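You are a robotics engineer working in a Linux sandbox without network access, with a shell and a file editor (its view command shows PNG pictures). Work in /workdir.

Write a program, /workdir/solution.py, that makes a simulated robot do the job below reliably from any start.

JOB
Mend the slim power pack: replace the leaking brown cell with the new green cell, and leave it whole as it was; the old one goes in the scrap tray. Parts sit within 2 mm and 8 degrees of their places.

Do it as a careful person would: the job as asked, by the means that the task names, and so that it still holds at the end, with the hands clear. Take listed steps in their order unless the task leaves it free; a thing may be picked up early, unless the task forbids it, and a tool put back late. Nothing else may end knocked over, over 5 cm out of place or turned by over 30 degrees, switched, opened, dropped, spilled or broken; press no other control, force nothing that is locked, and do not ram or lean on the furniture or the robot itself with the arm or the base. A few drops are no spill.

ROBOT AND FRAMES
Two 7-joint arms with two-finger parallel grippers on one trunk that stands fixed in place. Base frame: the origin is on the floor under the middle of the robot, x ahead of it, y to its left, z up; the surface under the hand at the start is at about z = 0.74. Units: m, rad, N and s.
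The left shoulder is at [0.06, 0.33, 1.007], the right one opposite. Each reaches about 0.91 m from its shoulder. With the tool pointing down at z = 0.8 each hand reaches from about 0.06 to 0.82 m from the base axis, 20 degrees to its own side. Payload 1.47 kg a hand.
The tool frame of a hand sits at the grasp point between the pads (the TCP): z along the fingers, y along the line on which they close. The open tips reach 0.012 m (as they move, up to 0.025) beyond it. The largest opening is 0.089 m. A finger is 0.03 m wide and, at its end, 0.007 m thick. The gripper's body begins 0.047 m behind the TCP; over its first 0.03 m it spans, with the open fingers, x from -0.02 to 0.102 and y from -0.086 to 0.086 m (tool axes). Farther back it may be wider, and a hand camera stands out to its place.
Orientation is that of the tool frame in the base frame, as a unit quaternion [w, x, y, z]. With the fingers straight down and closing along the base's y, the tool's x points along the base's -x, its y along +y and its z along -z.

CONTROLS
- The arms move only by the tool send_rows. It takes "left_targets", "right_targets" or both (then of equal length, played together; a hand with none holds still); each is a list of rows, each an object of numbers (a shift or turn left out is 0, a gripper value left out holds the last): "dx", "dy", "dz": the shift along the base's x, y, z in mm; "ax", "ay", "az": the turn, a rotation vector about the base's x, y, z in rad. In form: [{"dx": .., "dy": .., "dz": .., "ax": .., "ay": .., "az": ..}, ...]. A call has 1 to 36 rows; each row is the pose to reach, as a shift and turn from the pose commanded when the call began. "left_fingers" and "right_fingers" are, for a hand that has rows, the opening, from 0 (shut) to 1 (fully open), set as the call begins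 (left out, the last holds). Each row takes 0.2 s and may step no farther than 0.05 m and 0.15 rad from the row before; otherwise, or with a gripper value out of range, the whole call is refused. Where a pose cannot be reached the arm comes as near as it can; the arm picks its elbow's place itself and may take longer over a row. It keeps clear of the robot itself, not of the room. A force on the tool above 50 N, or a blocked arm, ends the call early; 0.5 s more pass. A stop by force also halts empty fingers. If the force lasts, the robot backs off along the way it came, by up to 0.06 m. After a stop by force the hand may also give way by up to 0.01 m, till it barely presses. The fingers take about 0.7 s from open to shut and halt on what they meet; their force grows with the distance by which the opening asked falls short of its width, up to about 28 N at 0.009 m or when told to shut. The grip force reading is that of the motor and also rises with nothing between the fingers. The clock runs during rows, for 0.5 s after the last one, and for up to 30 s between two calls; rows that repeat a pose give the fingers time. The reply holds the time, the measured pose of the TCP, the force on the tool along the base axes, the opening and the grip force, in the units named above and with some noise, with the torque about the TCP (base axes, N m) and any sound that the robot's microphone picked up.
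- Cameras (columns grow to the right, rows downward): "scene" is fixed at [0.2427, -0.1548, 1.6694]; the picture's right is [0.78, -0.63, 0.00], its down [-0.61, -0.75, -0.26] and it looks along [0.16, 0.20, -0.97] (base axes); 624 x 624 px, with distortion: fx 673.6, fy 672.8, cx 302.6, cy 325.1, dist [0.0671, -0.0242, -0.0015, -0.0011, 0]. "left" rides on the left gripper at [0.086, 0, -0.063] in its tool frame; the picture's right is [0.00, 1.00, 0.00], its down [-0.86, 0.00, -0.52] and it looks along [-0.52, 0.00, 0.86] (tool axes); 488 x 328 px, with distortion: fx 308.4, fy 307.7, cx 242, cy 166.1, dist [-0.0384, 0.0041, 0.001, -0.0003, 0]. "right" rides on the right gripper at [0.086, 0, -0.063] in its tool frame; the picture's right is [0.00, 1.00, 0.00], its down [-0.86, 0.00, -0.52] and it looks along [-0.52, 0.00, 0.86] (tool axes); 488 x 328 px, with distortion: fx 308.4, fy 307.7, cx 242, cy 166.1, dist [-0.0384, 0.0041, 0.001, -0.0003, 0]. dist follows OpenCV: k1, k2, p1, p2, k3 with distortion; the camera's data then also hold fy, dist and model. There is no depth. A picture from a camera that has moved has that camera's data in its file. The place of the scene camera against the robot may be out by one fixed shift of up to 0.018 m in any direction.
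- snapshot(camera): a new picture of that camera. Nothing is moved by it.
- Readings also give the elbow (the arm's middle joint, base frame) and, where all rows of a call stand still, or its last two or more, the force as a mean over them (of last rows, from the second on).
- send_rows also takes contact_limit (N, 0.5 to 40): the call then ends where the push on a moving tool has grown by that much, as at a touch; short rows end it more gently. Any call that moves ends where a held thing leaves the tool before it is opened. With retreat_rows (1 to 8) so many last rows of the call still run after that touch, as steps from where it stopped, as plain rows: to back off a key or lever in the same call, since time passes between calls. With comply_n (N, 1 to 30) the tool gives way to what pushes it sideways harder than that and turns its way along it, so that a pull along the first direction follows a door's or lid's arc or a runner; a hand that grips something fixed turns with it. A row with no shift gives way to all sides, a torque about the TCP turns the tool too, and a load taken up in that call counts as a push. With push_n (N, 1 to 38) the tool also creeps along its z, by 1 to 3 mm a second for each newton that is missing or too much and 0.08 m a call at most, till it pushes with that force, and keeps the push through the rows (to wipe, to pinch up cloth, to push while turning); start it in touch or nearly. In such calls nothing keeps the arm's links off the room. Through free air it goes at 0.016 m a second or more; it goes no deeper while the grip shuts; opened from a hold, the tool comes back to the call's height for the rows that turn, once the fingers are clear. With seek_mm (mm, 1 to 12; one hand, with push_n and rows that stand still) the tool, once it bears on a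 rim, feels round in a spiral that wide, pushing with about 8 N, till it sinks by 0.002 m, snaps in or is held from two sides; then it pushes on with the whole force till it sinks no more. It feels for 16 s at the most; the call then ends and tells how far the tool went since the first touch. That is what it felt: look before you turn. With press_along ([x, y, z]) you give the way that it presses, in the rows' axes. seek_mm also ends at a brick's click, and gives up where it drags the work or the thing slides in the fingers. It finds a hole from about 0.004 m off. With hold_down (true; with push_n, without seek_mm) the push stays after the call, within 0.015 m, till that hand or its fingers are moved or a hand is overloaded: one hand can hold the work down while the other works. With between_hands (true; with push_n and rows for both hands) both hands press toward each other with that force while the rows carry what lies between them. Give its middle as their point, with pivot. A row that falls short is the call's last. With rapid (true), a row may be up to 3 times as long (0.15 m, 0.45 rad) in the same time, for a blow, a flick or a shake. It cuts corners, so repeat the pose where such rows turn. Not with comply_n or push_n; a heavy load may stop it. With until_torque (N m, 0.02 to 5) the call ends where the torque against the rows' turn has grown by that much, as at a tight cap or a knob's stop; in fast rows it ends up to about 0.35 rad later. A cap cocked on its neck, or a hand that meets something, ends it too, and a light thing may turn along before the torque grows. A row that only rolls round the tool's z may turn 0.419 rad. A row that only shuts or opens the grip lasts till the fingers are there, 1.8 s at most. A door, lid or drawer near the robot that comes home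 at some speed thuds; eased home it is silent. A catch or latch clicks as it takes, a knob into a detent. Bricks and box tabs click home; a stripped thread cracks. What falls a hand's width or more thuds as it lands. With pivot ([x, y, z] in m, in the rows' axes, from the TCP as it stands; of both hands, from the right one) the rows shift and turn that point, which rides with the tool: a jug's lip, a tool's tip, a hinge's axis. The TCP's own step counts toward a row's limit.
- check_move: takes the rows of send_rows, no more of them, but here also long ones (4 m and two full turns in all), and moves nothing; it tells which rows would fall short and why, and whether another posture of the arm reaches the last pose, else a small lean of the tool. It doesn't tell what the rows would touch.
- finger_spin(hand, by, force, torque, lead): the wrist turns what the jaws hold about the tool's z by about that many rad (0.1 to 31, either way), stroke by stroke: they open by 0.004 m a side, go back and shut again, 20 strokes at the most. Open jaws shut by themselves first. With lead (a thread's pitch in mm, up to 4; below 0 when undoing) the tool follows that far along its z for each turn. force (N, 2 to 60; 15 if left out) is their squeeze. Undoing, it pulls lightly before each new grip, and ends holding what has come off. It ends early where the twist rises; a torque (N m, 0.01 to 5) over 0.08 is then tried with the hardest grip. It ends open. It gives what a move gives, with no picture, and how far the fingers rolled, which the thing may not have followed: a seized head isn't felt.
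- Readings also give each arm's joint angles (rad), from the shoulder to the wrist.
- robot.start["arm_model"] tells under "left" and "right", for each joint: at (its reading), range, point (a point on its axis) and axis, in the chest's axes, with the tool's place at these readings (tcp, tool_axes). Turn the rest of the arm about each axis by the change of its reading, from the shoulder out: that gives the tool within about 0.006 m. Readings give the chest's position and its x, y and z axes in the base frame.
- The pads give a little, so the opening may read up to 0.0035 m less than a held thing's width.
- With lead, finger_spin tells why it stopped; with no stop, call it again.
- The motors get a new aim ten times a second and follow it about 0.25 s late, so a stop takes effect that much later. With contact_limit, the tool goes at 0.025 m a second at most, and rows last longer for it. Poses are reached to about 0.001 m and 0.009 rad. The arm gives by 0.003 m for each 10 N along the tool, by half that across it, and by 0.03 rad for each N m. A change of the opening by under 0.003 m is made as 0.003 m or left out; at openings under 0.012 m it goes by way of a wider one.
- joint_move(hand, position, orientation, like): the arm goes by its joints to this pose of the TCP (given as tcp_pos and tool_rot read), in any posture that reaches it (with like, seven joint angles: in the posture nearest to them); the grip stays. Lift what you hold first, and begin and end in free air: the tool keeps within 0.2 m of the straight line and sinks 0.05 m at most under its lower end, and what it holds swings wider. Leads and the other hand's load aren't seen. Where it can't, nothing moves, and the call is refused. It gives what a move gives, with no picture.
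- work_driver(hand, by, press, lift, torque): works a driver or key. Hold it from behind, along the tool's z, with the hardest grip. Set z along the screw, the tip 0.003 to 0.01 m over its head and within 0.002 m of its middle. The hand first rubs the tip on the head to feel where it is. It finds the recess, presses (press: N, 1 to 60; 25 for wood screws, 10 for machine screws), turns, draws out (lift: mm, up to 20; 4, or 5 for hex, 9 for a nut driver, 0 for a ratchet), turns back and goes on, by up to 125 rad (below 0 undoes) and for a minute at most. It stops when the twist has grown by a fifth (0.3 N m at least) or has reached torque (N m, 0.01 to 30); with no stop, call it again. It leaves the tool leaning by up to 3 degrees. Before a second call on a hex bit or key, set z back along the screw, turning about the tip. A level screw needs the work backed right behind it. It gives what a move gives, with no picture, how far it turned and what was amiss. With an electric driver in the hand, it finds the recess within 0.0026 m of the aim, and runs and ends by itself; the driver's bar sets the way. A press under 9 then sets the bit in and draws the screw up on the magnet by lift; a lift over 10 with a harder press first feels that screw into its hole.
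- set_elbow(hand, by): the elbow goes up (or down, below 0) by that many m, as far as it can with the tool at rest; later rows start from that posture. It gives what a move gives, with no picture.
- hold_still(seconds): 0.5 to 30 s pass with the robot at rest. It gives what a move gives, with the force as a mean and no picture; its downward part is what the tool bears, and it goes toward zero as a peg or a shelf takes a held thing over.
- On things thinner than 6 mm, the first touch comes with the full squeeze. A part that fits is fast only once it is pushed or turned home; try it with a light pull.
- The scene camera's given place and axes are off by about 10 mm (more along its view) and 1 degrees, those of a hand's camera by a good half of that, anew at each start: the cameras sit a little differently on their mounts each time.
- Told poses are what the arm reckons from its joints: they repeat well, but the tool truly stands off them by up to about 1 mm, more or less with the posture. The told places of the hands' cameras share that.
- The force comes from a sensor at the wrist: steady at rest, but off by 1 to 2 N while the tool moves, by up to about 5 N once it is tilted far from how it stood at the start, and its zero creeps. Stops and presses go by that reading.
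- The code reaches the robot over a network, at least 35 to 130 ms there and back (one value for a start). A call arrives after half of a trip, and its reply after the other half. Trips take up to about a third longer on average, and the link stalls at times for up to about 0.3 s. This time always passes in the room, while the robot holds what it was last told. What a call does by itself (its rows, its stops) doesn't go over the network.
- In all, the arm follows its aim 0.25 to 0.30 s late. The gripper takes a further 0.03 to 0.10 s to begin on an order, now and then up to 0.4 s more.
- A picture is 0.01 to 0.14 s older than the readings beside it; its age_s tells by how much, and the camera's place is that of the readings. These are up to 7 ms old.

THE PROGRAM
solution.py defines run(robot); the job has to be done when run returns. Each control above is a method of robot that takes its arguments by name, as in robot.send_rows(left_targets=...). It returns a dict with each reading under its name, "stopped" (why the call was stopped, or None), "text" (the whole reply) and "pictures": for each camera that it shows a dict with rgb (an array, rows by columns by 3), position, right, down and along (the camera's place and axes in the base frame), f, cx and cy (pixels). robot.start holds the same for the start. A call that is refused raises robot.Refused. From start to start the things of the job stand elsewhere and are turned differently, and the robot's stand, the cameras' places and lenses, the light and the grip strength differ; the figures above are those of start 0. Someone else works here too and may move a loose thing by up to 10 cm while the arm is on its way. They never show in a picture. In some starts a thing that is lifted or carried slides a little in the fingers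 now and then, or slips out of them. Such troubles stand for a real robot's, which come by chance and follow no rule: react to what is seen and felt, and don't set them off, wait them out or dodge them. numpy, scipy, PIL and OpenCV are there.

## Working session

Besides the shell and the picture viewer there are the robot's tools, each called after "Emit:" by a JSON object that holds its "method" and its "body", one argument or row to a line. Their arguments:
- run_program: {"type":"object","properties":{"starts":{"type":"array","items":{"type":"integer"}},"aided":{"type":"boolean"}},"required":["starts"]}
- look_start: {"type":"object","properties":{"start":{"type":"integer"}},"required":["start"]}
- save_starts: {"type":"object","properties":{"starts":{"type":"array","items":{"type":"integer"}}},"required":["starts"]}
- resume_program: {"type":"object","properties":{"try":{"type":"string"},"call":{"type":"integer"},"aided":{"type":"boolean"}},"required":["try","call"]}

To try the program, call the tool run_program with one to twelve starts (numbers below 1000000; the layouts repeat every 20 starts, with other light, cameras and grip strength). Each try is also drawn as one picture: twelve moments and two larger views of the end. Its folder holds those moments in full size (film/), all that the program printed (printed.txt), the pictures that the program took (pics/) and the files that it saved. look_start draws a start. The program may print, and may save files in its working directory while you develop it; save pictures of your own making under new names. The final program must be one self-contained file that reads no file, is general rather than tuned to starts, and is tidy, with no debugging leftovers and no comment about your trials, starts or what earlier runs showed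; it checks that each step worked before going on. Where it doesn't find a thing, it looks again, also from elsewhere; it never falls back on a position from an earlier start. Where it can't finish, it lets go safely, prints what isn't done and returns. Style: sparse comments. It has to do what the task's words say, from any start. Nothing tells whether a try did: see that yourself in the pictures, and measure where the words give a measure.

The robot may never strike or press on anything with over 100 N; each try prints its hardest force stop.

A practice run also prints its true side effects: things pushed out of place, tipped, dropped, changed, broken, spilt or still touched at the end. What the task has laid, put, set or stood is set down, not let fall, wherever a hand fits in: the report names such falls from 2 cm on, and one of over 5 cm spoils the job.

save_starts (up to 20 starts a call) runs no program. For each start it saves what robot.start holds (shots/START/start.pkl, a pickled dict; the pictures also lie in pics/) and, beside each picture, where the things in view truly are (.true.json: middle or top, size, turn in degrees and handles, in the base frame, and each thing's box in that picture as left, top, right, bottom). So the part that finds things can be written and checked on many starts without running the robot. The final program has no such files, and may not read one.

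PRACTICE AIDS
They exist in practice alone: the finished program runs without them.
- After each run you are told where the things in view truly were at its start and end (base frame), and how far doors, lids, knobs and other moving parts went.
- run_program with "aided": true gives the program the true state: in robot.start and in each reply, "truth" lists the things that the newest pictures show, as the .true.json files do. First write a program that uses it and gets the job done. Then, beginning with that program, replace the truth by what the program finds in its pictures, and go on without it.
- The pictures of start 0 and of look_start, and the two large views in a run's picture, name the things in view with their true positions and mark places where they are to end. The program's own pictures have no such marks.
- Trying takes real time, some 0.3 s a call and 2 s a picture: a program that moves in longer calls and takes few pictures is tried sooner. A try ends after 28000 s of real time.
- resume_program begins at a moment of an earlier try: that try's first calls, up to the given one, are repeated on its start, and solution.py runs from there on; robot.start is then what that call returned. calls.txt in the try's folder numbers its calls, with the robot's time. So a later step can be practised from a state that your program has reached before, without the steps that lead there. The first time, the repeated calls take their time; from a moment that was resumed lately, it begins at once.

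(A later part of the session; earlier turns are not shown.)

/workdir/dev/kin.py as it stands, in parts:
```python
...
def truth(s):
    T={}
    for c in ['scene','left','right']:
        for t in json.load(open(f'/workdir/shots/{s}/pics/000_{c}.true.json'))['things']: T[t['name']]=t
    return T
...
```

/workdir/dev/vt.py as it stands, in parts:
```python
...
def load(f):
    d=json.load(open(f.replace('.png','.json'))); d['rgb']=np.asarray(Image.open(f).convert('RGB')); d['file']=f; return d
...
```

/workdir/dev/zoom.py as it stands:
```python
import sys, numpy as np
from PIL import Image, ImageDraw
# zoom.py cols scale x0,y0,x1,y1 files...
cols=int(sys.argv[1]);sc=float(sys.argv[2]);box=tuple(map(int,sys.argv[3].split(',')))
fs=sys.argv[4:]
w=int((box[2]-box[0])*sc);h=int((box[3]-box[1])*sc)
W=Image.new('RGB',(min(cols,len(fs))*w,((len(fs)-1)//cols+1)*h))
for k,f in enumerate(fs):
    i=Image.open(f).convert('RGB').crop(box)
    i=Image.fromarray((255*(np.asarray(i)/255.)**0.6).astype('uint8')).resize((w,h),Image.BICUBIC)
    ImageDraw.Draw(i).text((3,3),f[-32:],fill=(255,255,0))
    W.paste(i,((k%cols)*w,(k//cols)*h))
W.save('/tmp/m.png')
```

View /tmp/m.png

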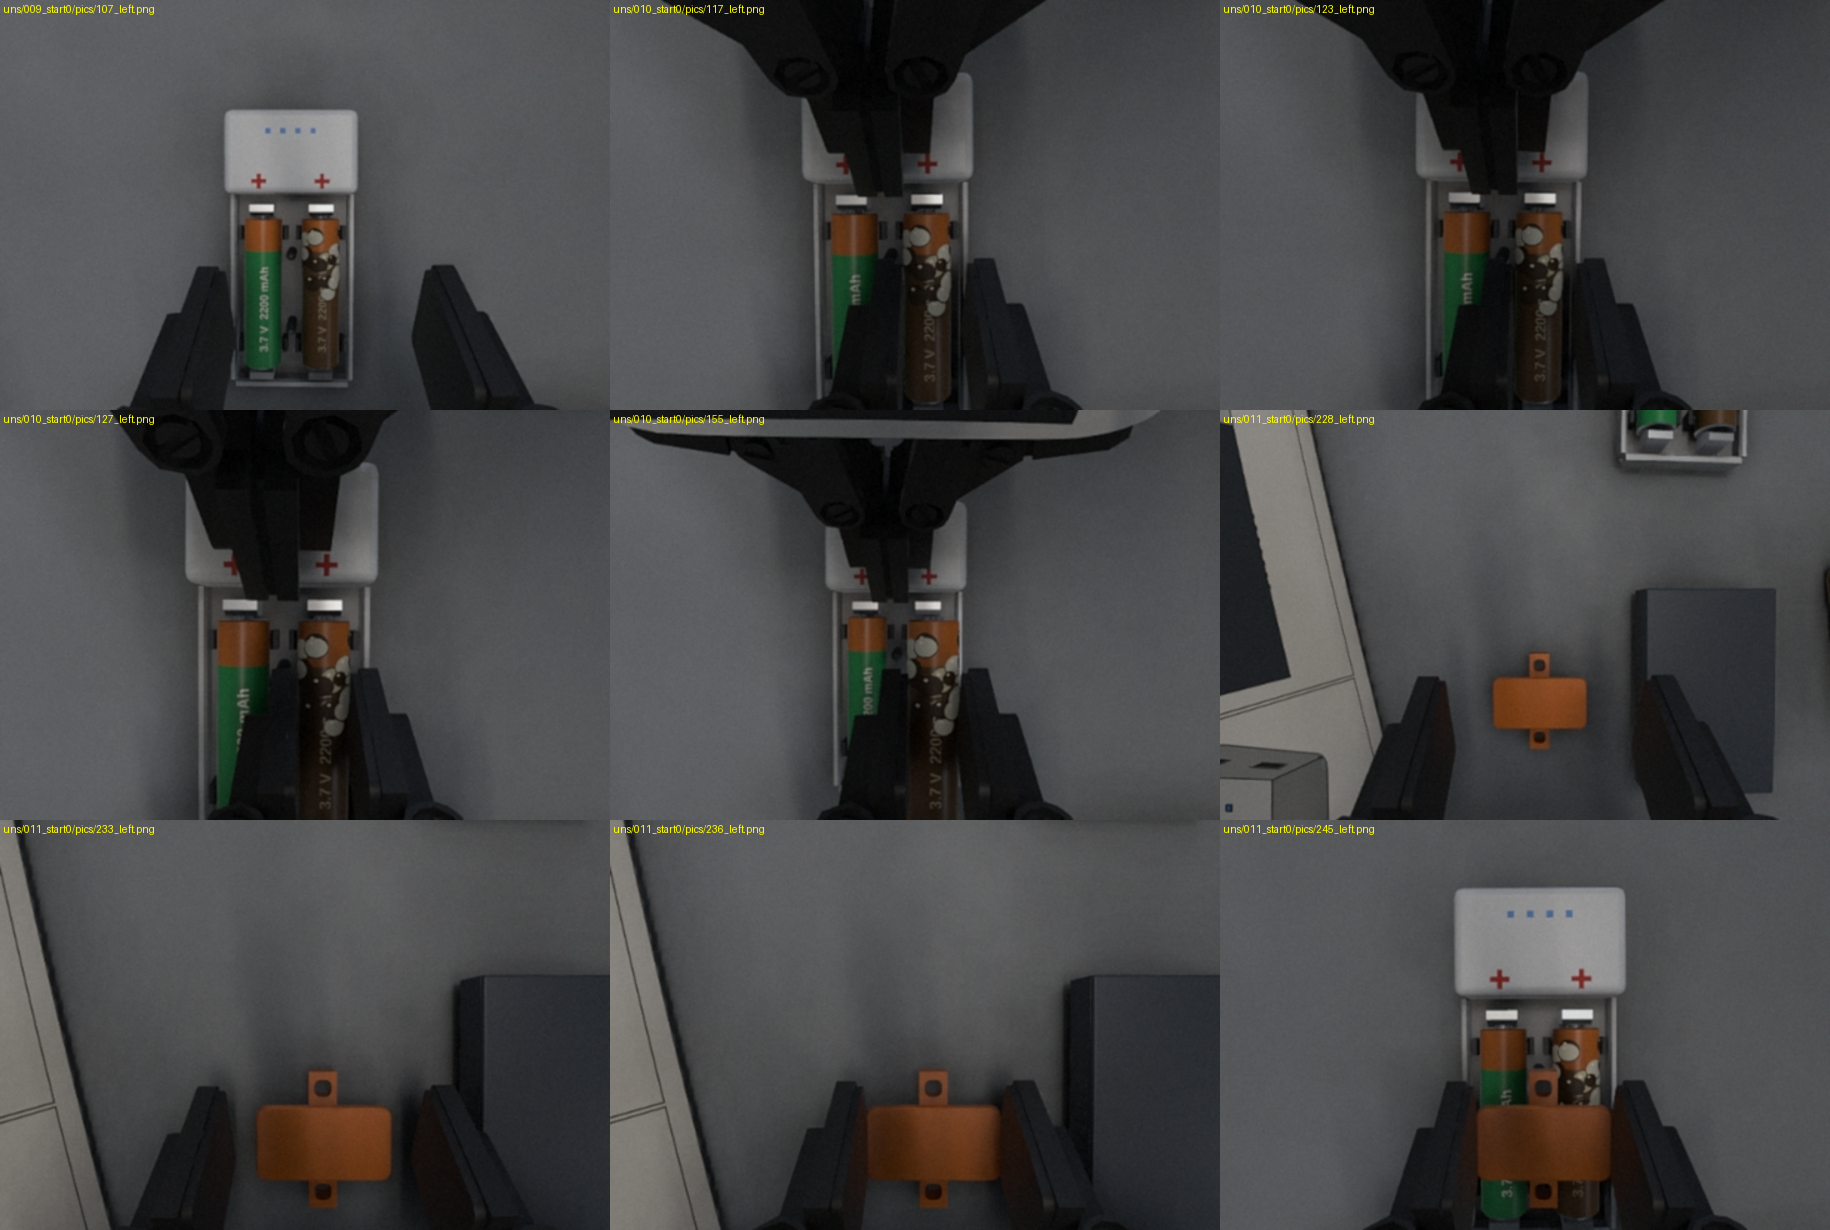

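```bash
cd /workdir; cat > /tmp/a.py <<'E'
import sys; sys.path.insert(0,'dev')
from kin import *
for s in range(20):
    T=truth(s); S=pickle.load(open(f'shots/{s}/start.pkl','rb'))
    o=f'{s:2d} '
    for n in('slim power pack','green cell','scrap tray','cell rest','leaflet'):
        t=T.get(n)
        o+=f"{n.split()[-1]} ({t['centre'][0]:.3f},{t['centre'][1]:6.3f},{t['yaw']:5.0f}) " if t else f'{n} -- '
    print(o,np.round(S['left_tcp_pos'],2),np.round(S['right_tcp_pos'],2),S['left_joint angles'][6],S['right_joint angles'][6])
E
python /tmp/a.py; cat runs/004_start0/printed.txt | head -20 | cut -c1-330; cat dev/e3.py
```

```text
 0 pack (0.481,-0.161,  -98) cell (0.392, 0.181,   97) tray (0.368,-0.013,    3) rest (0.475, 0.150,  -90) leaflet (0.725, 0.043,  -82)  [0.39 0.04 1.05] [ 0.4  -0.32  1.07] -2.421 2.667
 1 pack (0.523,-0.052,  -70) cell (0.454, 0.053,  158) tray (0.475,-0.240,  -90) rest (0.475, 0.200,  -90) leaflet (0.733,-0.064, -102)  [0.43 0.16 1.02] [ 0.41 -0.22  1.09] -2.665 -2.433
 2 pack (0.552,-0.049,  -56) cell (0.556,-0.163,   97) tray (0.575,-0.290,  -90) rest (0.575, 0.150,  -90) leaflet (0.788,-0.079,  -99)  [0.48 0.08 0.99] [ 0.4  -0.24  1.09] -2.583 -2.426
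 3 pack (0.568, 0.020,  -96) cell (0.485, 0.066,  -95) tray (0.419,-0.104,  -38) rest (0.475, 0.200,  -90) leaflet (0.757, 0.015,  -84)  [0.43 0.18 1.  ] [ 0.45 -0.23  1.  ] -2.688 -2.433
 4 pack (0.538, 0.036, -112) cell (0.441, 0.011,  174) tray (0.525,-0.190,  -90) rest (0.525, 0.250,  -90) leaflet (0.753, 0.149,  -84)  [0.43 0.18 1.07] [ 0.43 -0.17  1.07] -2.688 -2.435
 5 pack (0.594,-0.083,  -62) cell (0.478, 0.274,  180) tray (0.461, 0.065,  -25) rest (0.525, 0.200,  -90) leaflet (0.804,-0.048,  -84)  [0.45 0.13 1.06] [ 0.43 -0.18  1.04] -2.597 -2.436
 6 pack (0.382,-0.013, -128) cell (0.357, 0.236,  161) tray (0.425,-0.190,  -90) rest (0.425, 0.250,  -90) leaflet (0.683, 0.015, -103)  [0.42 0.19 1.06] [ 0.41 -0.21  1.06] -2.702 -2.424
 7 pack (0.510, 0.170,  -97) cell (0.482, 0.308, -102) tray (0.361, 0.011,  -63) rest (0.425, 0.300,  -90) leaflet (0.689,-0.008,  -86)  [0.48 0.42 1.01] [0.52 0.01 0.99] 2.857 -2.416
 8 pack (0.328, 0.067,  -69) cell (0.392, 0.204,  -88) tray (0.425,-0.190,  -90) rest (0.379, 0.266,  -71) leaflet (0.627, 0.136,  -78)  [0.45 0.34 1.01] [ 0.39 -0.07  1.09] -2.766 -2.466
 9 pack (0.443,-0.051,  -65) cell (0.621, 0.073,  -53) tray (0.525,-0.190,  -90) rest (0.525, 0.250,  -90) leaflet (0.808,-0.050,  -85)  [0.44 0.15 1.05] [ 0.42 -0.19  1.01] -2.648 -2.426
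10 pack (0.534,-0.025, -137) cell (0.399, 0.036,  -50) tray (0.376, 0.135,  -92) rest (0.475, 0.300,  -90) leaflet (0.736, 0.069,  -89)  [0.42 0.2  1.04] [ 0.44 -0.14  1.03] -2.702 -2.477
11 pack (0.393,-0.096,  -82) cell (0.332, 0.031,  -84) tray (0.529, 0.182,  -74) rest (0.425, 0.300,  -90) leaflet (0.703, 0.145,  -91)  [0.44 0.13 0.99] [ 0.41 -0.21  1.09] -2.628 -2.436
12 pack (0.349, 0.156,  -34) cell (0.440, 0.025, -109) tray (0.452,-0.086,  151) rest (0.475, 0.150,  -90) leaflet (0.727,-0.029, -100)  [0.26 0.68 1.08] [ 0.55 -0.02  1.02] 1.93 -2.456
13 pack (0.467,-0.014, -134) cell (0.523, 0.261,  150) tray (0.439,-0.157, -168) rest (0.464, 0.118,  -78) leaflet (0.700,-0.062,  -93)  [0.43 0.17 1.04] [ 0.44 -0.15  1.05] -2.677 -2.442
14 pack (0.427,-0.109, -100) cell (0.359, 0.095,  122) tray (0.425,-0.290,  -90) rest (0.425, 0.150,  -90) leaflet (0.627,-0.012,  -89)  [0.38 0.08 1.06] [ 0.46 -0.4   1.08] -2.475 2.766
15 pack (0.549, 0.057, -140) cell (0.493, 0.342,  -23) tray (0.525,-0.190,  -90) rest (0.525, 0.250,  -90) leaflet (0.749, 0.053,  -87)  [0.42 0.2  1.03] [ 0.45 -0.13  1.02] -2.381 -2.616
16 pack (0.468,-0.108, -117) cell (0.459, 0.058,  -53) tray (0.425,-0.290,  -90) rest (0.425, 0.150,  -90) leaflet (0.653,-0.083,  -96)  [0.39 0.03 1.06] [ 0.39 -0.25  1.08] -2.419 -2.428
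17 pack (0.405,-0.042,  -44) cell (0.559, 0.232,  -80) tray (0.475,-0.240,  -90) rest (0.475, 0.200,  -90) leaflet (0.640,-0.076,  -91)  [0.36 0.15 1.09] [ 0.46 -0.26  0.99] -2.47 -2.361
18 pack (0.404, 0.108,  -68) cell (0.246, 0.162,  -61) tray (0.476,-0.036,   89) rest (0.292, 0.161,  -85) leaflet (0.714,-0.053,  -90)  [0.49 0.43 1.07] [ 0.53 -0.09  1.03] 2.717 -2.599
19 pack (0.631, 0.079,  -66) cell (0.399, 0.281,  176) tray (0.611,-0.082, -160) rest (0.409, 0.200, -123) leaflet (0.820,-0.080,  -92)  [0.38 0.26 1.08] [ 0.51 -0.19  0.98] -2.782 -2.468
 t 8.6 left [0.4794, -0.02, 0.9001] cmd [ 0.48 -0.02  0.9 ] F [0.2, 0.3, 0.2] T [-0.04, 0.04, 0.0] gap 0.0762 gf 0.0 stop None | []
 t 11.6 right [0.472, -0.2237, 0.8828] cmd [ 0.472  -0.2247  0.8834] F [0.4, 1.8, -0.2] T [-0.23, 0.03, 0.01] gap 0.0 gf 22.6 stop None | []
[-0.728, -0.087, 0.782, 2.426, 0.766, 0.841, 1.218]
 t 12.8 right [0.4716, -0.2245, 0.7919] cmd [ 0.472  -0.2247  0.7914] F [-1.2, 1.0, 3.8] T [-0.09, 0.04, 0.03] gap 0.0 gf 22.7 stop None | []
 t 13.9 right [0.4715, -0.2248, 0.7917] cmd [ 0.4715 -0.2248  0.7917] F [0.4, 0.9, 0.2] T [-0.15, 0.04, 0.03] gap 0.0 gf 22.3 stop stopped in row 2 (right hand): the force on the tool changed by as much as was asked; the commanded pose now lies on the row's line, as far along as the tool got | ["stopped in row 2 (right hand): th
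 t 16.3 right [0.477, -0.2252, 0.7912] cmd [ 0.4715 -0.2248  0.7917] F [-1.0, 0.8, 24.8] T [-0.02, 0.1, 0.04] gap 0.0 gf 21.8 stop None | []
 t 17.7 left [0.4834, -0.1446, 0.8607] cmd [ 0.4834 -0.1442  0.86  ] F [0.1, -0.3, 0.8] T [0.04, 0.0, 0.0] gap 0.0762 gf 0.0 stop None | []
[0.874, 0.667, -0.044, 1.408, 0.026, 1.063, 2.26]
 t 19.0 left [0.4834, -0.1445, 0.7765] cmd [ 0.4834 -0.1442  0.7755] F [0.6, -0.2, 1.0] T [0.03, 0.09, 0.0] gap 0.0762 gf 0.0 stop None | []
 t 21.1 left [0.4858, -0.1432, 0.7776] cmd [ 0.4834 -0.1442  0.7755] F [3.5, 0.0, 1.5] T [-0.03, -0.02, 0.16] gap 0.0547 gf 24.2 stop None | []
 t 22.3 left [0.4858, -0.1432, 0.7777] cmd [ 0.4834 -0.1442  0.777 ] F [3.1, 0.2, 0.7] T [-0.01, -0.05, 0.19] gap 0.0547 gf 23.8 stop None | []
 t 22.3 right [0.4769, -0.2253, 0.7908] cmd [ 0.4715 -0.2248  0.7917] F [-0.8, 0.6, 23.8] T [0.02, 0.13, 0.02] gap 0.0 gf 22.2 stop None | []
[('slim power pack', [0.484, -0.16, 0.753], -96.0, 0), ('green cell', [0.392, 0.181, 0.748], 97.0, 0), ('cell cover', [0.486, -0.143, 0.757], -96.0, 0)]
 t 23.6 left [0.4858, -0.1434, 0.7782] cmd [ 0.4834 -0.1442  0.7785] F [4.4, -1.4, -2.0] T [-0.01, -0.04, 0.22] gap 0.0547 gf 24.2 stop None | []
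 t 23.6 right [0.4769, -0.2255, 0.7908] cmd [ 0.4715 -0.2248  0.7917] F [-1.1, 0.2, 24.2] T [0.02, 0.12, 0.05] gap 0.0 gf 22.2 stop None | []
[('slim power pack', [0.484, -0.16, 0.754], -96.0, 0), ('green cell', [0.392, 0.181, 0.748], 97.0, 0), ('cell cover', [0.486, -0.143, 0.758], -96.0, 0)]
 t 24.9 left [0.4859, -0.1435, 0.7787] cmd [ 0.4834 -0.1442  0.78  ] F [4.9, -2.3, -3.5] T [0.07, 0.01, 0.31] gap 0.0547 gf 24.1 stop None | []
 t 24.9 right [0.4768, -0.2257, 0.7908] cmd [ 0.4715 -0.2248  0.7917] F [-1.2, -0.3, 24.4] T [0.02, 0.12, 0.08] gap 0.0 gf 22.1 stop None | []
[('slim power pack', [0.484, -0.161, 0.754], -96.0, 1), ('green cell', [0.392, 0.181, 0.748], 97.0, 0), ('cell cover', [0.486, -0.143, 0.758], -96.0, 1)]
 t 26.2 left [0.4838, -0.1431, 0.7819] cmd [ 0.4834 -0.1442  0.7815] F [2.2, 1.3, 0.7] T [0.09, -0.02, 0.07] gap 0.0544 gf 23.3 stop None | ['heard: pop']
def run(robot):
    b=Bot(robot)
    P=np.array([0.481,-0.161,0.]); Rp=Rz(-98*D)
    W=lambda x,y,z:P+Rp@np.array([x,y,z])
    b.move('left',[0.45,0.05,0.95],Rz(131*D)@DOWN,fingers=0.85)
    b.move('left',[0.48,-0.02,0.9],Rz(262*D)@DOWN); b.show('left')
    Rr=Rz(82*D)@Ry(-28*D)@DOWN
    tip=W(0.042,0,0.767)
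    p=tip-Rr@np.array([-0.012,0,0.025])
    b.move('right',p+[0,0,0.1],Rr,fingers=0); b.show('right'); print(b.last['right_joint angles'])
    b.move('right',p+[0,0,0.008]); b.show('right')
    b.snap('left'); b.snap('right')
    b.move('right',p+[0,0,-0.008],step=0.002,contact_limit=3); b.show('right')
    b.move('right',hold=8,push_n=25,hold_down=True,press_along=[0,0,-1]); b.show('right')
    b.move('left',W(-0.017,0,0.86)); b.show('left');print(b.last['left_joint angles']);b.snap('left')
    b.move('left',W(-0.017,0,0.7755)); b.show('left');b.snap('left')
    b.move('left',fingers=0.5,hold=4); b.show('left');b.snap('left')
    for k in range(1,9):
        b.move('left',W(-0.017,0,0.7755+k*0.0015),hold=2); b.show('left');b.show('right')
        print(tr(b.snap('right')))
    b.move('left',W(-0.017,0,0.85),hold=2); b.show('left');print(b.snap('left')['truth']);b.snap('right')
    b.snap('scene')
```

```bash
cd /workdir; python dev/zoom.py 2 2.0 0,170,488,328 shots/7/pics/000_left.png shots/18/pics/000_left.png shots/3/pics/000_right.png runs/011_start0/pics/233_left.png runs/009_start0/pics/107_left.png runs/009_start0/pics/114_left.png; cat runs/009_start0/pics/107_left.json; echo; grep -v '^ t' runs/010_start0/printed.txt | cut -c1-200 | tail -32; head -16 runs/011_start0/printed.txt | cut -c1-200
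```

```text
{"position": [0.4653, -0.1813, 0.9265], "right": [-0.993, 0.1179, -0.0062], "down": [0.1178, 0.9928, 0.018], "along": [0.0082, 0.0171, -0.9998], "f": 308.4, "cx": 242.0, "cy": 166.1, "fy": 307.7, "dist": [-0.0384, 0.0041, 0.001, -0.0003, 0], "model": "radial", "age_s": 0.023}
[ 0.4814039  -0.15743584] -96.29323890336154
[-21.3 -12.5 752.3]
[('slim power pack', [0.482, -0.158, 0.753], -97.0, 0), ('leaking brown cell', [0.471, -0.141, 0.752], -97.0, 0)]
[-21.4 -11.8 752.3] [2.7, -0.1, 0.2] 0.016 [-2.9, 1.3, 15.1] False [('slim power pack', [0.482, -0.158, 0.753], -97.0, 0), ('leaking brown cell', [0.471, -0.141, 0.752], -97.0, 0)]
[-21.4 -11.9 752.4] [3.1, -0.8, -1.3] 0.016 [-2.9, 1.1, 15.2] False [('slim power pack', [0.482, -0.158, 0.753], -97.0, 0), ('leaking brown cell', [0.471, -0.141, 0.752], -97.0, 0)]
[-21.2 -12.6 755.8] [0.3, 0.1, 0.0] 0.016 [-2.9, 0.9, 15.1] True [('slim power pack', [0.482, -0.158, 0.753], -97.0, 0), ('leaking brown cell', [0.471, -0.141, 0.755], -97.0, 1)]
[-21.2 -12.5 756.7] [0.3, 0.4, -0.5] 0.016 [-2.7, 1.1, 14.9] False [('slim power pack', [0.482, -0.158, 0.753], -97.0, 0), ('leaking brown cell', [0.471, -0.141, 0.756], -97.0, 1)]
[-21.2 -12.5 756.7] [0.3, 0.4, -0.4] 0.016 [-2.8, 1.1, 14.9] False [('slim power pack', [0.482, -0.158, 0.753], -97.0, 0), ('leaking brown cell', [0.471, -0.141, 0.756], -97.0, 1)]
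[-21.4 -12.7 757.5] [0.3, 0.2, -0.2] 0.016 [-2.8, 1.1, 15.0] False [('slim power pack', [0.482, -0.158, 0.753], -97.0, 0), ('leaking brown cell', [0.471, -0.141, 0.757], -97.0, 1)]
[-21.1 -12.  758.6] [0.1, 0.4, 0.1] 0.016 [-2.8, 1.1, 14.9] False [('slim power pack', [0.482, -0.158, 0.753], -97.0, 0), ('leaking brown cell', [0.471, -0.141, 0.758], -97.0, 1)]
[-20.8 -12.4 760.2] [0.1, 0.4, 0.1] 0.016 [-2.7, 1.1, 14.9] False [('slim power pack', [0.482, -0.158, 0.753], -97.0, 0), ('leaking brown cell', [0.471, -0.141, 0.76], -97.0, 1)]
[-20.8 -12.6 761. ] [-0.1, 0.2, 0.0] 0.016 [-2.8, 1.1, 14.9] False [('slim power pack', [0.482, -0.158, 0.753], -97.0, 0), ('leaking brown cell', [0.471, -0.141, 0.761], -97.0, 1)]
[-20.9 -12.9 762.2] [-0.2, -0.2, -0.1] 0.016 [-2.9, 1.1, 15.0] False [('slim power pack', [0.482, -0.158, 0.753], -97.0, 0), ('leaking brown cell', [0.47, -0.141, 0.762], -97.0, 1)]
[-20.3 -12.6 763.2] [-0.1, 0.5, 0.1] 0.016 [-2.7, 1.0, 14.9] False [('slim power pack', [0.482, -0.158, 0.753], -97.0, 0), ('leaking brown cell', [0.471, -0.142, 0.763], -97.0, 1)]
[-20.3 -12.5 764.1] [0.3, -0.1, -0.3] 0.016 [-2.8, 1.1, 14.8] False [('slim power pack', [0.482, -0.158, 0.753], -97.0, 0), ('leaking brown cell', [0.471, -0.142, 0.764], -97.0, 1)]
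[('slim power pack', [0.482, -0.158, 0.753], -97.0, 0), ('leaking brown cell', [0.471, -0.141, 0.792], -97.0, 1)]
[-21.  -13.1 762.3] [0.1, -0.1, 0.2] 0.016 [] [('leaking brown cell', [0.47, -0.141, 0.762], -96.0, 2)]
[-20.6 -12.7 761.2] [0.0, 0.4, 0.1] 0.016 [] [('leaking brown cell', [0.471, -0.142, 0.761], -96.0, 2)]
[-20.4 -12.8 760.5] [0.2, 0.2, 0.1] 0.016 [] [('leaking brown cell', [0.47, -0.141, 0.76], -96.0, 2)]
[-21.1 -12.7 759.4] [0.1, -0.2, 0.0] 0.016 [] [('leaking brown cell', [0.471, -0.141, 0.759], -96.0, 2)]
[-21.2 -12.7 758.4] [0.1, -0.2, 0.0] 0.016 [] [('leaking brown cell', [0.47, -0.141, 0.758], -96.0, 2)]
[-21.2 -12.7 757.4] [0.1, 0.5, 0.4] 0.016 [] [('leaking brown cell', [0.471, -0.141, 0.757], -96.0, 2)]
[-21.1 -12.7 756.3] [-0.2, 0.0, 0.2] 0.016 [] [('leaking brown cell', [0.47, -0.141, 0.756], -96.0, 2)]
[-21.2 -12.9 755.3] [0.1, -0.1, 0.3] 0.016 [] [('leaking brown cell', [0.47, -0.141, 0.755], -96.0, 1)]
[-20.9 -12.9 754.3] [0.3, 0.0, 0.2] 0.016 [] [('leaking brown cell', [0.47, -0.141, 0.754], -96.0, 1)]
[-21.1 -12.8 753.7] [1.0, -0.1, 0.4] 0.016 [] [('leaking brown cell', [0.47, -0.141, 0.753], -96.0, 1)]
[-21.1 -12.6 753.1] [1.1, 0.2, 1.1] 0.016 [] [('leaking brown cell', [0.471, -0.141, 0.753], -96.0, 1)]
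[-21.2 -12.6 752.3] [0.6, 0.3, 3.2] 0.016 [] [('leaking brown cell', [0.471, -0.141, 0.752], -96.0, 0)]
[-21.1 -12.6 752.3] [0.2, 0.9, 4.2] 0.016 [] [('leaking brown cell', [0.471, -0.141, 0.752], -96.0, 0)]
[-21.1 -12.6 752.3] [-0.3, 1.5, 5.9] 0.016 [] [('leaking brown cell', [0.471, -0.141, 0.752], -96.0, 0)]
[-21.1 -12.6 752.3] [-0.7, 2.2, 7.7] 0.016 [] [('leaking brown cell', [0.471, -0.141, 0.752], -97.0, 0)]
[-20.9 -13.  752.5] [0.6, 0.1, 0.4] 0.0195 [] [([0.471, -0.141, 0.752], -97.0, 0)]
[-16.8 -11.9 762.1] [-0.3, 2.6, 2.4] 0.0 [] [([0.471, -0.141, 0.752], -97.0, 0)]
[-16.8 -11.5 760.6] [-0.6, 3.4, 4.5] 0.0 [] [([0.471, -0.141, 0.752], -97.0, 0)]
[-16.7 -11.7 760.4] [-0.3, 3.9, 6.5] 0.0 [] [([0.471, -0.141, 0.752], -97.0, 1)]
[-16.4 -10.9 760.4] [-0.6, 4.8, 8.2] 0.0 [] [([0.471, -0.141, 0.752], -97.0, 2)]
[-16.6 -10.4 760.3] [-0.8, 5.1, 9.6] 0.0 [] [([0.471, -0.141, 0.752], -97.0, 3)]
[-16.6 -10.2 760.3] [-0.8, 4.4, 10.5] 0.0 [] [([0.471, -0.141, 0.752], -97.0, 3)]
[-16.6  -9.7 760.5] [-1.1, 4.9, 12.0] 0.0 [] [([0.472, -0.141, 0.752], -97.0, 6)]
[-16.5  -9.7 760.5] [-1.6, 5.5, 13.9] 0.0 ['heard: snap'] [([0.472, -0.141, 0.752], -97.0, 6)]
[-16.5  -9.7 760.4] [-2.2, 6.4, 15.7] 0.0 [] [([0.472, -0.141, 0.752], -97.0, 6)]
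[-16.5  -9.7 760.4] [-2.9, 7.2, 17.4] 0.0 [] [([0.472, -0.141, 0.752], -97.0, 6)]
[-16.5  -9.7 760.4] [-3.4, 8.1, 19.1] 0.0 [] [([0.472, -0.141, 0.752], -97.0, 6)]
[-16.5  -9.6 760.4] [-3.9, 8.9, 20.7] 0.0 [] [([0.472, -0.141, 0.752], -97.0, 6)]
[ 0.48123767 -0.15721621] -96.89063624003319
[-168.6   59.1  743.9] [-0.1, 0.2, 0.6] 0.04 [] [([0.56, -0.001, 0.746], -95.0, 0)]
[-2.090e+01  1.000e-01  7.685e+02] [-0.2, 0.4, 0.2] 0.04 [] [([0.483, -0.14, 0.77], -97.0, 1)]
```

View /tmp/m.png

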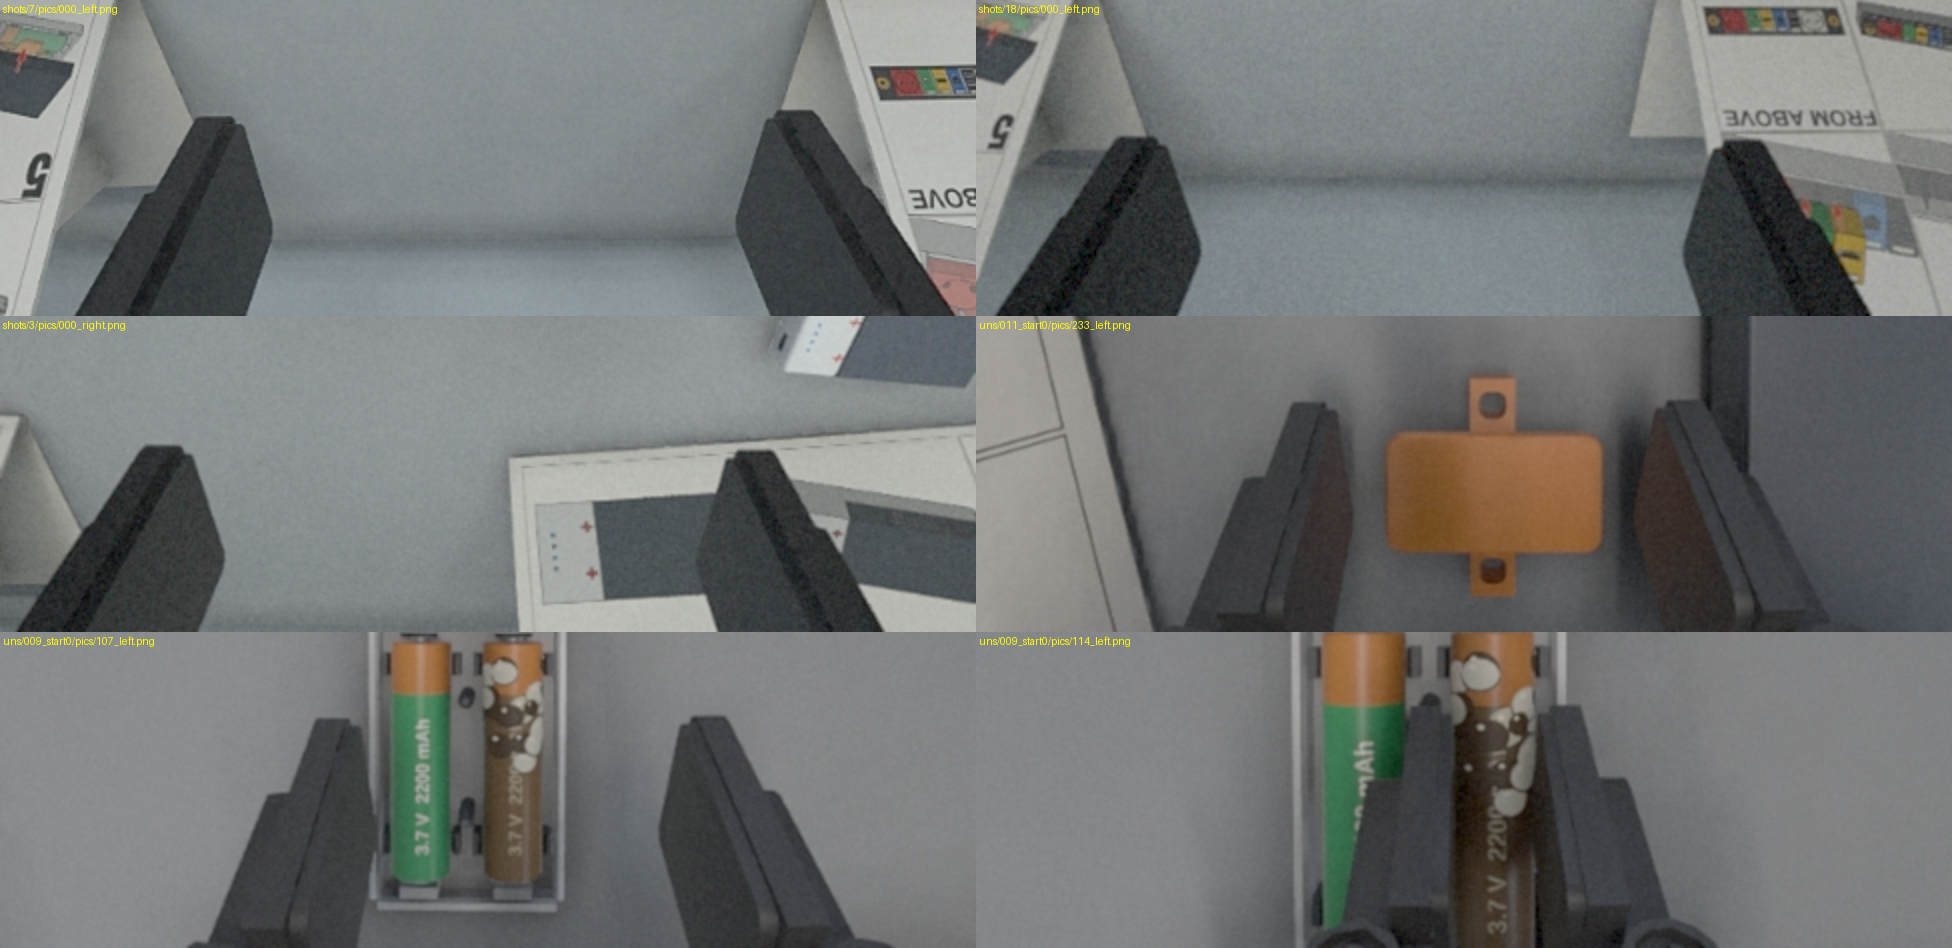

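```bash
cd /workdir; cat > dev/f1.py <<'E'
import sys; sys.path.insert(0,'dev')
import pickle, numpy as np, cv2
from scipy.spatial.transform import Rotation as Rot
from scipy.optimize import least_squares
from scipy.sparse import lil_matrix
from PIL import Image
np.set_printoptions(precision=2,suppress=True,linewidth=200)
a=np.arctan2(.5174,.8557)
RC=np.array([[0,1,0],[-np.cos(a),0,-np.sin(a)],[-np.sin(a),0,np.cos(a)]]).T; PC=np.array([.086,0,-.063])
def proj(p,c,X):
    o=PC+RC@c[:3];R=RC@Rot.from_rotvec(c[3:]).as_matrix(); Y=(X-o)@R
    x,y=Y[:,0]/Y[:,2],Y[:,1]/Y[:,2]; k1,k2,p1,p2,k3=p['dist']; r=x*x+y*y; g=1+r*(k1+r*(k2+r*k3))
    return np.c_[p['f']*(x*g+2*p1*x*y+p2*(r+2*x*x))+p['cx'],p['fy']*(y*g+p1*(r+2*y*y)+2*p2*x*y)+p['cy']]
def model(d):
    g=44.5;zt=12.3
    S=[((15,g+d[0]-1.3,zt),(15,g+d[0]-3.7,zt),(1,0,1),4),((12,g,zt-d[1]),(-11,g,zt-d[1]),(0,-1,1),12),((-15+d[2],g,zt-4),(-15+d[2],g,zt-22),(-1,-1,0),10),((15,g+d[0],zt-1.5),(15,g+d[0],zt-10),(1,1,0),8),
       ((15,g+d[3],zt-17),(15,g+d[3],zt-30),(1,1,0),8)]
    X=[];N=[];T=[];I=[]
    for s in(1,-1):
        for i,(A,B,n,k) in enumerate(S):
            m=np.array([1,s,1])/1000
            X+=list(np.linspace(A,B,k)*m);N+=[np.array(n)*m]*k;u=np.subtract(B,A);T+=[u/np.linalg.norm(u)*m]*k;I+=[i]*k
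    return map(np.array,(X,N,T,I))
def measure(p,c,d,reach):
    X,N,T,I=model(d);u=proj(p,c,X);t=proj(p,c,X+T)-u;n=np.c_[t[:,1],-t[:,0]];n/=np.linalg.norm(n,axis=1)[:,None]
    n*=np.sign(((proj(p,c,X+N)-u)*n).sum(1))[:,None]
    s=np.arange(-reach-1,reach+1.1,.5);m=(u[:,None]+n[:,None]*s[None,:,None]).astype('float32')
    pr=cv2.remap(p['g'],m[...,0],m[...,1],cv2.INTER_LINEAR,borderMode=cv2.BORDER_REPLICATE)
    g=pr[:,2:]-pr[:,:-2];g=g*(pr[:,:-2]<0.75);k=g[:,1:-1].argmax(1)+1;i=np.arange(len(k))
    off=s[k+1]+.25*(g[i,k-1]-g[i,k+1])/np.minimum(g[i,k-1]+g[i,k+1]-2*g[i,k],-1e-6)
    ok=(g[i,k]>.08)&(u[:,1]<322)&(abs(off)<reach)
    return u+n*off[:,None],n,ok
P=[]
for s in range(20):
    S=pickle.load(open(f'shots/{s}/start.pkl','rb'))
    for h in('left','right'):
        p=S['pictures'][h];g=p['rgb'].astype('float32').mean(2);p['g']=cv2.GaussianBlur(g/np.median(g[:200]),(0,0),.7);P.append(p)
d=np.array([7,.5,.5,9.]);C=[]
for p in P:
    X,N,T,I=model(d);best=[]
    inn=(X-N*1.2);out=(X+N*1.2);G=np.minimum(p['g'],.8)
    for dx in np.arange(-14,15,1.):
      for dy in np.arange(-14,15,1.):
        for dz in np.arange(-14,15,2.):
            c=np.r_[dx,dy,dz,0,0,0]/1000;u=proj(p,c,np.r_[inn,out]).round().astype(int);v=G[u[:,1].clip(0,327),u[:,0].clip(0,487)]
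            best.append((v[len(X):].mean()-v[:len(X)].mean(),dx,dy,dz))
    c=np.r_[max(best)[1:],0,0,0]/1000
    for reach in(6,4,3):
        e,n,ok=measure(p,c,d,reach)
        c=least_squares(lambda c:np.r_[((proj(p,c,X)-e)*n).sum(1)[ok],c[:3]/.006*.5,c[3:]/.01*.5],c,x_scale=.001,loss='soft_l1',f_scale=.4).x
    C.append(c)
for it in range(3):
    M=[measure(p,c,d,3) for p,c in zip(P,C)]
    def res(v):
        X=next(model(v[:4]*1000));return np.concatenate([np.r_[((proj(p,c,X)-e)*n).sum(1)*ok,c[:3]/.006*.5,c[3:]/.01*.5] for p,c,(e,n,ok) in zip(P,v[4:].reshape(-1,6),M)])
    s=least_squares(res,np.r_[d/1000,np.ravel(C)],x_scale=.001,loss='soft_l1',f_scale=.4,max_nfev=12);d=s.x[:4]*1000;C=s.x[4:].reshape(-1,6);print(d,s.cost)
r=res(s.x).reshape(40,-1)[:,:-6];print(C*1000);print('mean',C.mean(0)*1000,'std',C.std(0)*1000);print(np.median(r,0));print(np.sqrt((r**2).mean(1)))
ims=[]
for p,c in list(zip(P,C))[:12]:
    im=cv2.resize(p['rgb'][200:],None,fx=2,fy=2)
    for u in proj(p,c,next(model(d))): cv2.circle(im,(int(u[0]*2+.5),int(u[1]*2+.5-400)),1,(255,0,0),-1)
    ims.append(im)
Image.fromarray(np.vstack([np.hstack(ims[i:i+2]) for i in range(0,12,2)])).save('/tmp/m.png')
E
time python dev/f1.py
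```

```text
[7.52 0.2  0.55 9.08] 292.87084546766516
[7.72 0.02 0.61 8.66] 140.85390973056823
[7.72 0.03 0.66 8.6 ] 146.03288038715485
[[ -2.73  -0.21   7.06 -13.37 -25.76  11.11]
 [  0.42  -4.    18.21 -25.34   2.92   2.77]
 [  0.07  -0.63  -2.33   3.32  12.91  -6.04]
 [ -0.52  -1.88  -3.91  46.    -9.7   -0.36]
 [ -2.39  -2.06   7.08  -9.36 -18.29   6.14]
 [  1.7   -1.69   2.32  -0.46   9.92 -11.87]
 [  1.6   -2.75   6.29  12.07  17.84   1.92]
 [  1.95  -0.56  -0.12   6.35  16.4  -11.39]
 [ -0.68   0.04   0.29   9.89  -5.02  -8.98]
 [  0.19  -0.99 -11.14  43.06 -12.98  10.85]
 [ -1.16  -6.33  10.76   3.22   1.63  -9.21]
 [  0.43   0.92  11.89 -18.92   2.27  -9.3 ]
 [ -0.43  -0.35   8.16 -10.15   9.41   1.45]
 [ -2.24   3.46  -8.67  14.44 -16.06   9.93]
 [ -1.84   1.91  -2.33   4.45 -10.46  12.64]
 [  0.27  -3.74  -2.82  39.84 -10.05  -3.82]
 [ -6.69  -0.53  14.15  17.3    2.48  10.88]
 [  1.13  -1.34   2.79  -3.48   3.55   3.21]
 [ -4.17  -0.73  13.9   -9.04   8.56   2.84]
 [ -1.32  -1.24  -7.98  44.17  -8.9   -7.22]
 [  1.4   -5.33   5.9    1.56  22.92  -6.04]
 [  0.11  -1.33  -3.9   15.    -5.99  -0.45]
 [ -1.28   3.31  -3.79   2.75  -1.71  -4.49]
 [  0.97  -0.09  -0.51  -0.35  11.73  -1.91]
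 [ -1.13  -0.17   2.26   4.07  -6.55   9.4 ]
 [ -0.45   2.52  10.51 -33.7    5.73  -5.36]
 [ -0.48  -1.98  -5.93  38.08   8.07   6.16]
 [ -0.63   3.13   1.8  -20.45  -9.26  14.11]
 [ -1.25  -0.55  -9.04  32.13   1.47   6.62]
 [ -4.01   2.08 -10.96  16.11 -27.31   8.48]
 [  0.21  -5.99   4.69   5.07   5.26 -10.77]
 [  2.83  -2.65   5.46  -5.41  12.94 -10.93]
 [  0.81   0.     6.91 -12.64  16.79   0.02]
 [  1.36  -2.2   12.09  -4.72   2.93  -0.58]
 [ -1.21   2.87   0.91 -18.69   5.4    4.75]
 [  3.75  -3.49  -3.81  21.21   4.64  -3.48]
 [  1.68  -1.49   2.44   1.46  12.68  -6.48]
 [ -3.12   1.87  10.26 -16.56  -5.7   -0.05]
 [ -1.91   0.76   1.71   2.52 -18.93   0.69]
 [  0.46   0.73  -0.72  -2.67   6.04   1.78]]
mean [-0.46 -0.77  2.25  4.47  0.3   0.18] std [ 1.98  2.39  7.23 19.29 11.92  7.35]
[ 0.02  0.06  0.01  0.02  0.02 -0.02  0.01  0.   -0.   -0.01  0.04  0.04  0.02 -0.01  0.01 -0.    0.    0.    0.    0.    0.    0.    0.    0.    0.    0.   -0.01 -0.02 -0.03 -0.05 -0.04 -0.01 -0.04
 -0.08  0.04 -0.    0.09  0.    0.    0.    0.    0.   -0.01 -0.   -0.02 -0.    0.04  0.    0.    0.   -0.    0.    0.    0.    0.    0.    0.02  0.    0.    0.    0.    0.    0.    0.    0.    0.
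  0.    0.    0.09  0.02  0.08  0.04 -0.01 -0.    0.01  0.    0.1  -0.01  0.01  0.01  0.    0.    0.    0.  ]
[0.42 0.39 0.2  0.3  0.32 0.4  0.26 0.29 0.16 0.29 0.13 0.49 0.23 0.37 0.27 0.43 0.23 0.24 0.46 0.34 0.35 0.44 0.3  0.18 0.3  0.55 0.28 0.31 0.45 0.51 0.17 0.28 0.44 0.31 0.31 0.53 0.29 0.47 0.51
 0.16]
real	1m0.893s
user	1m5.671s
sys	0m0.308s
```

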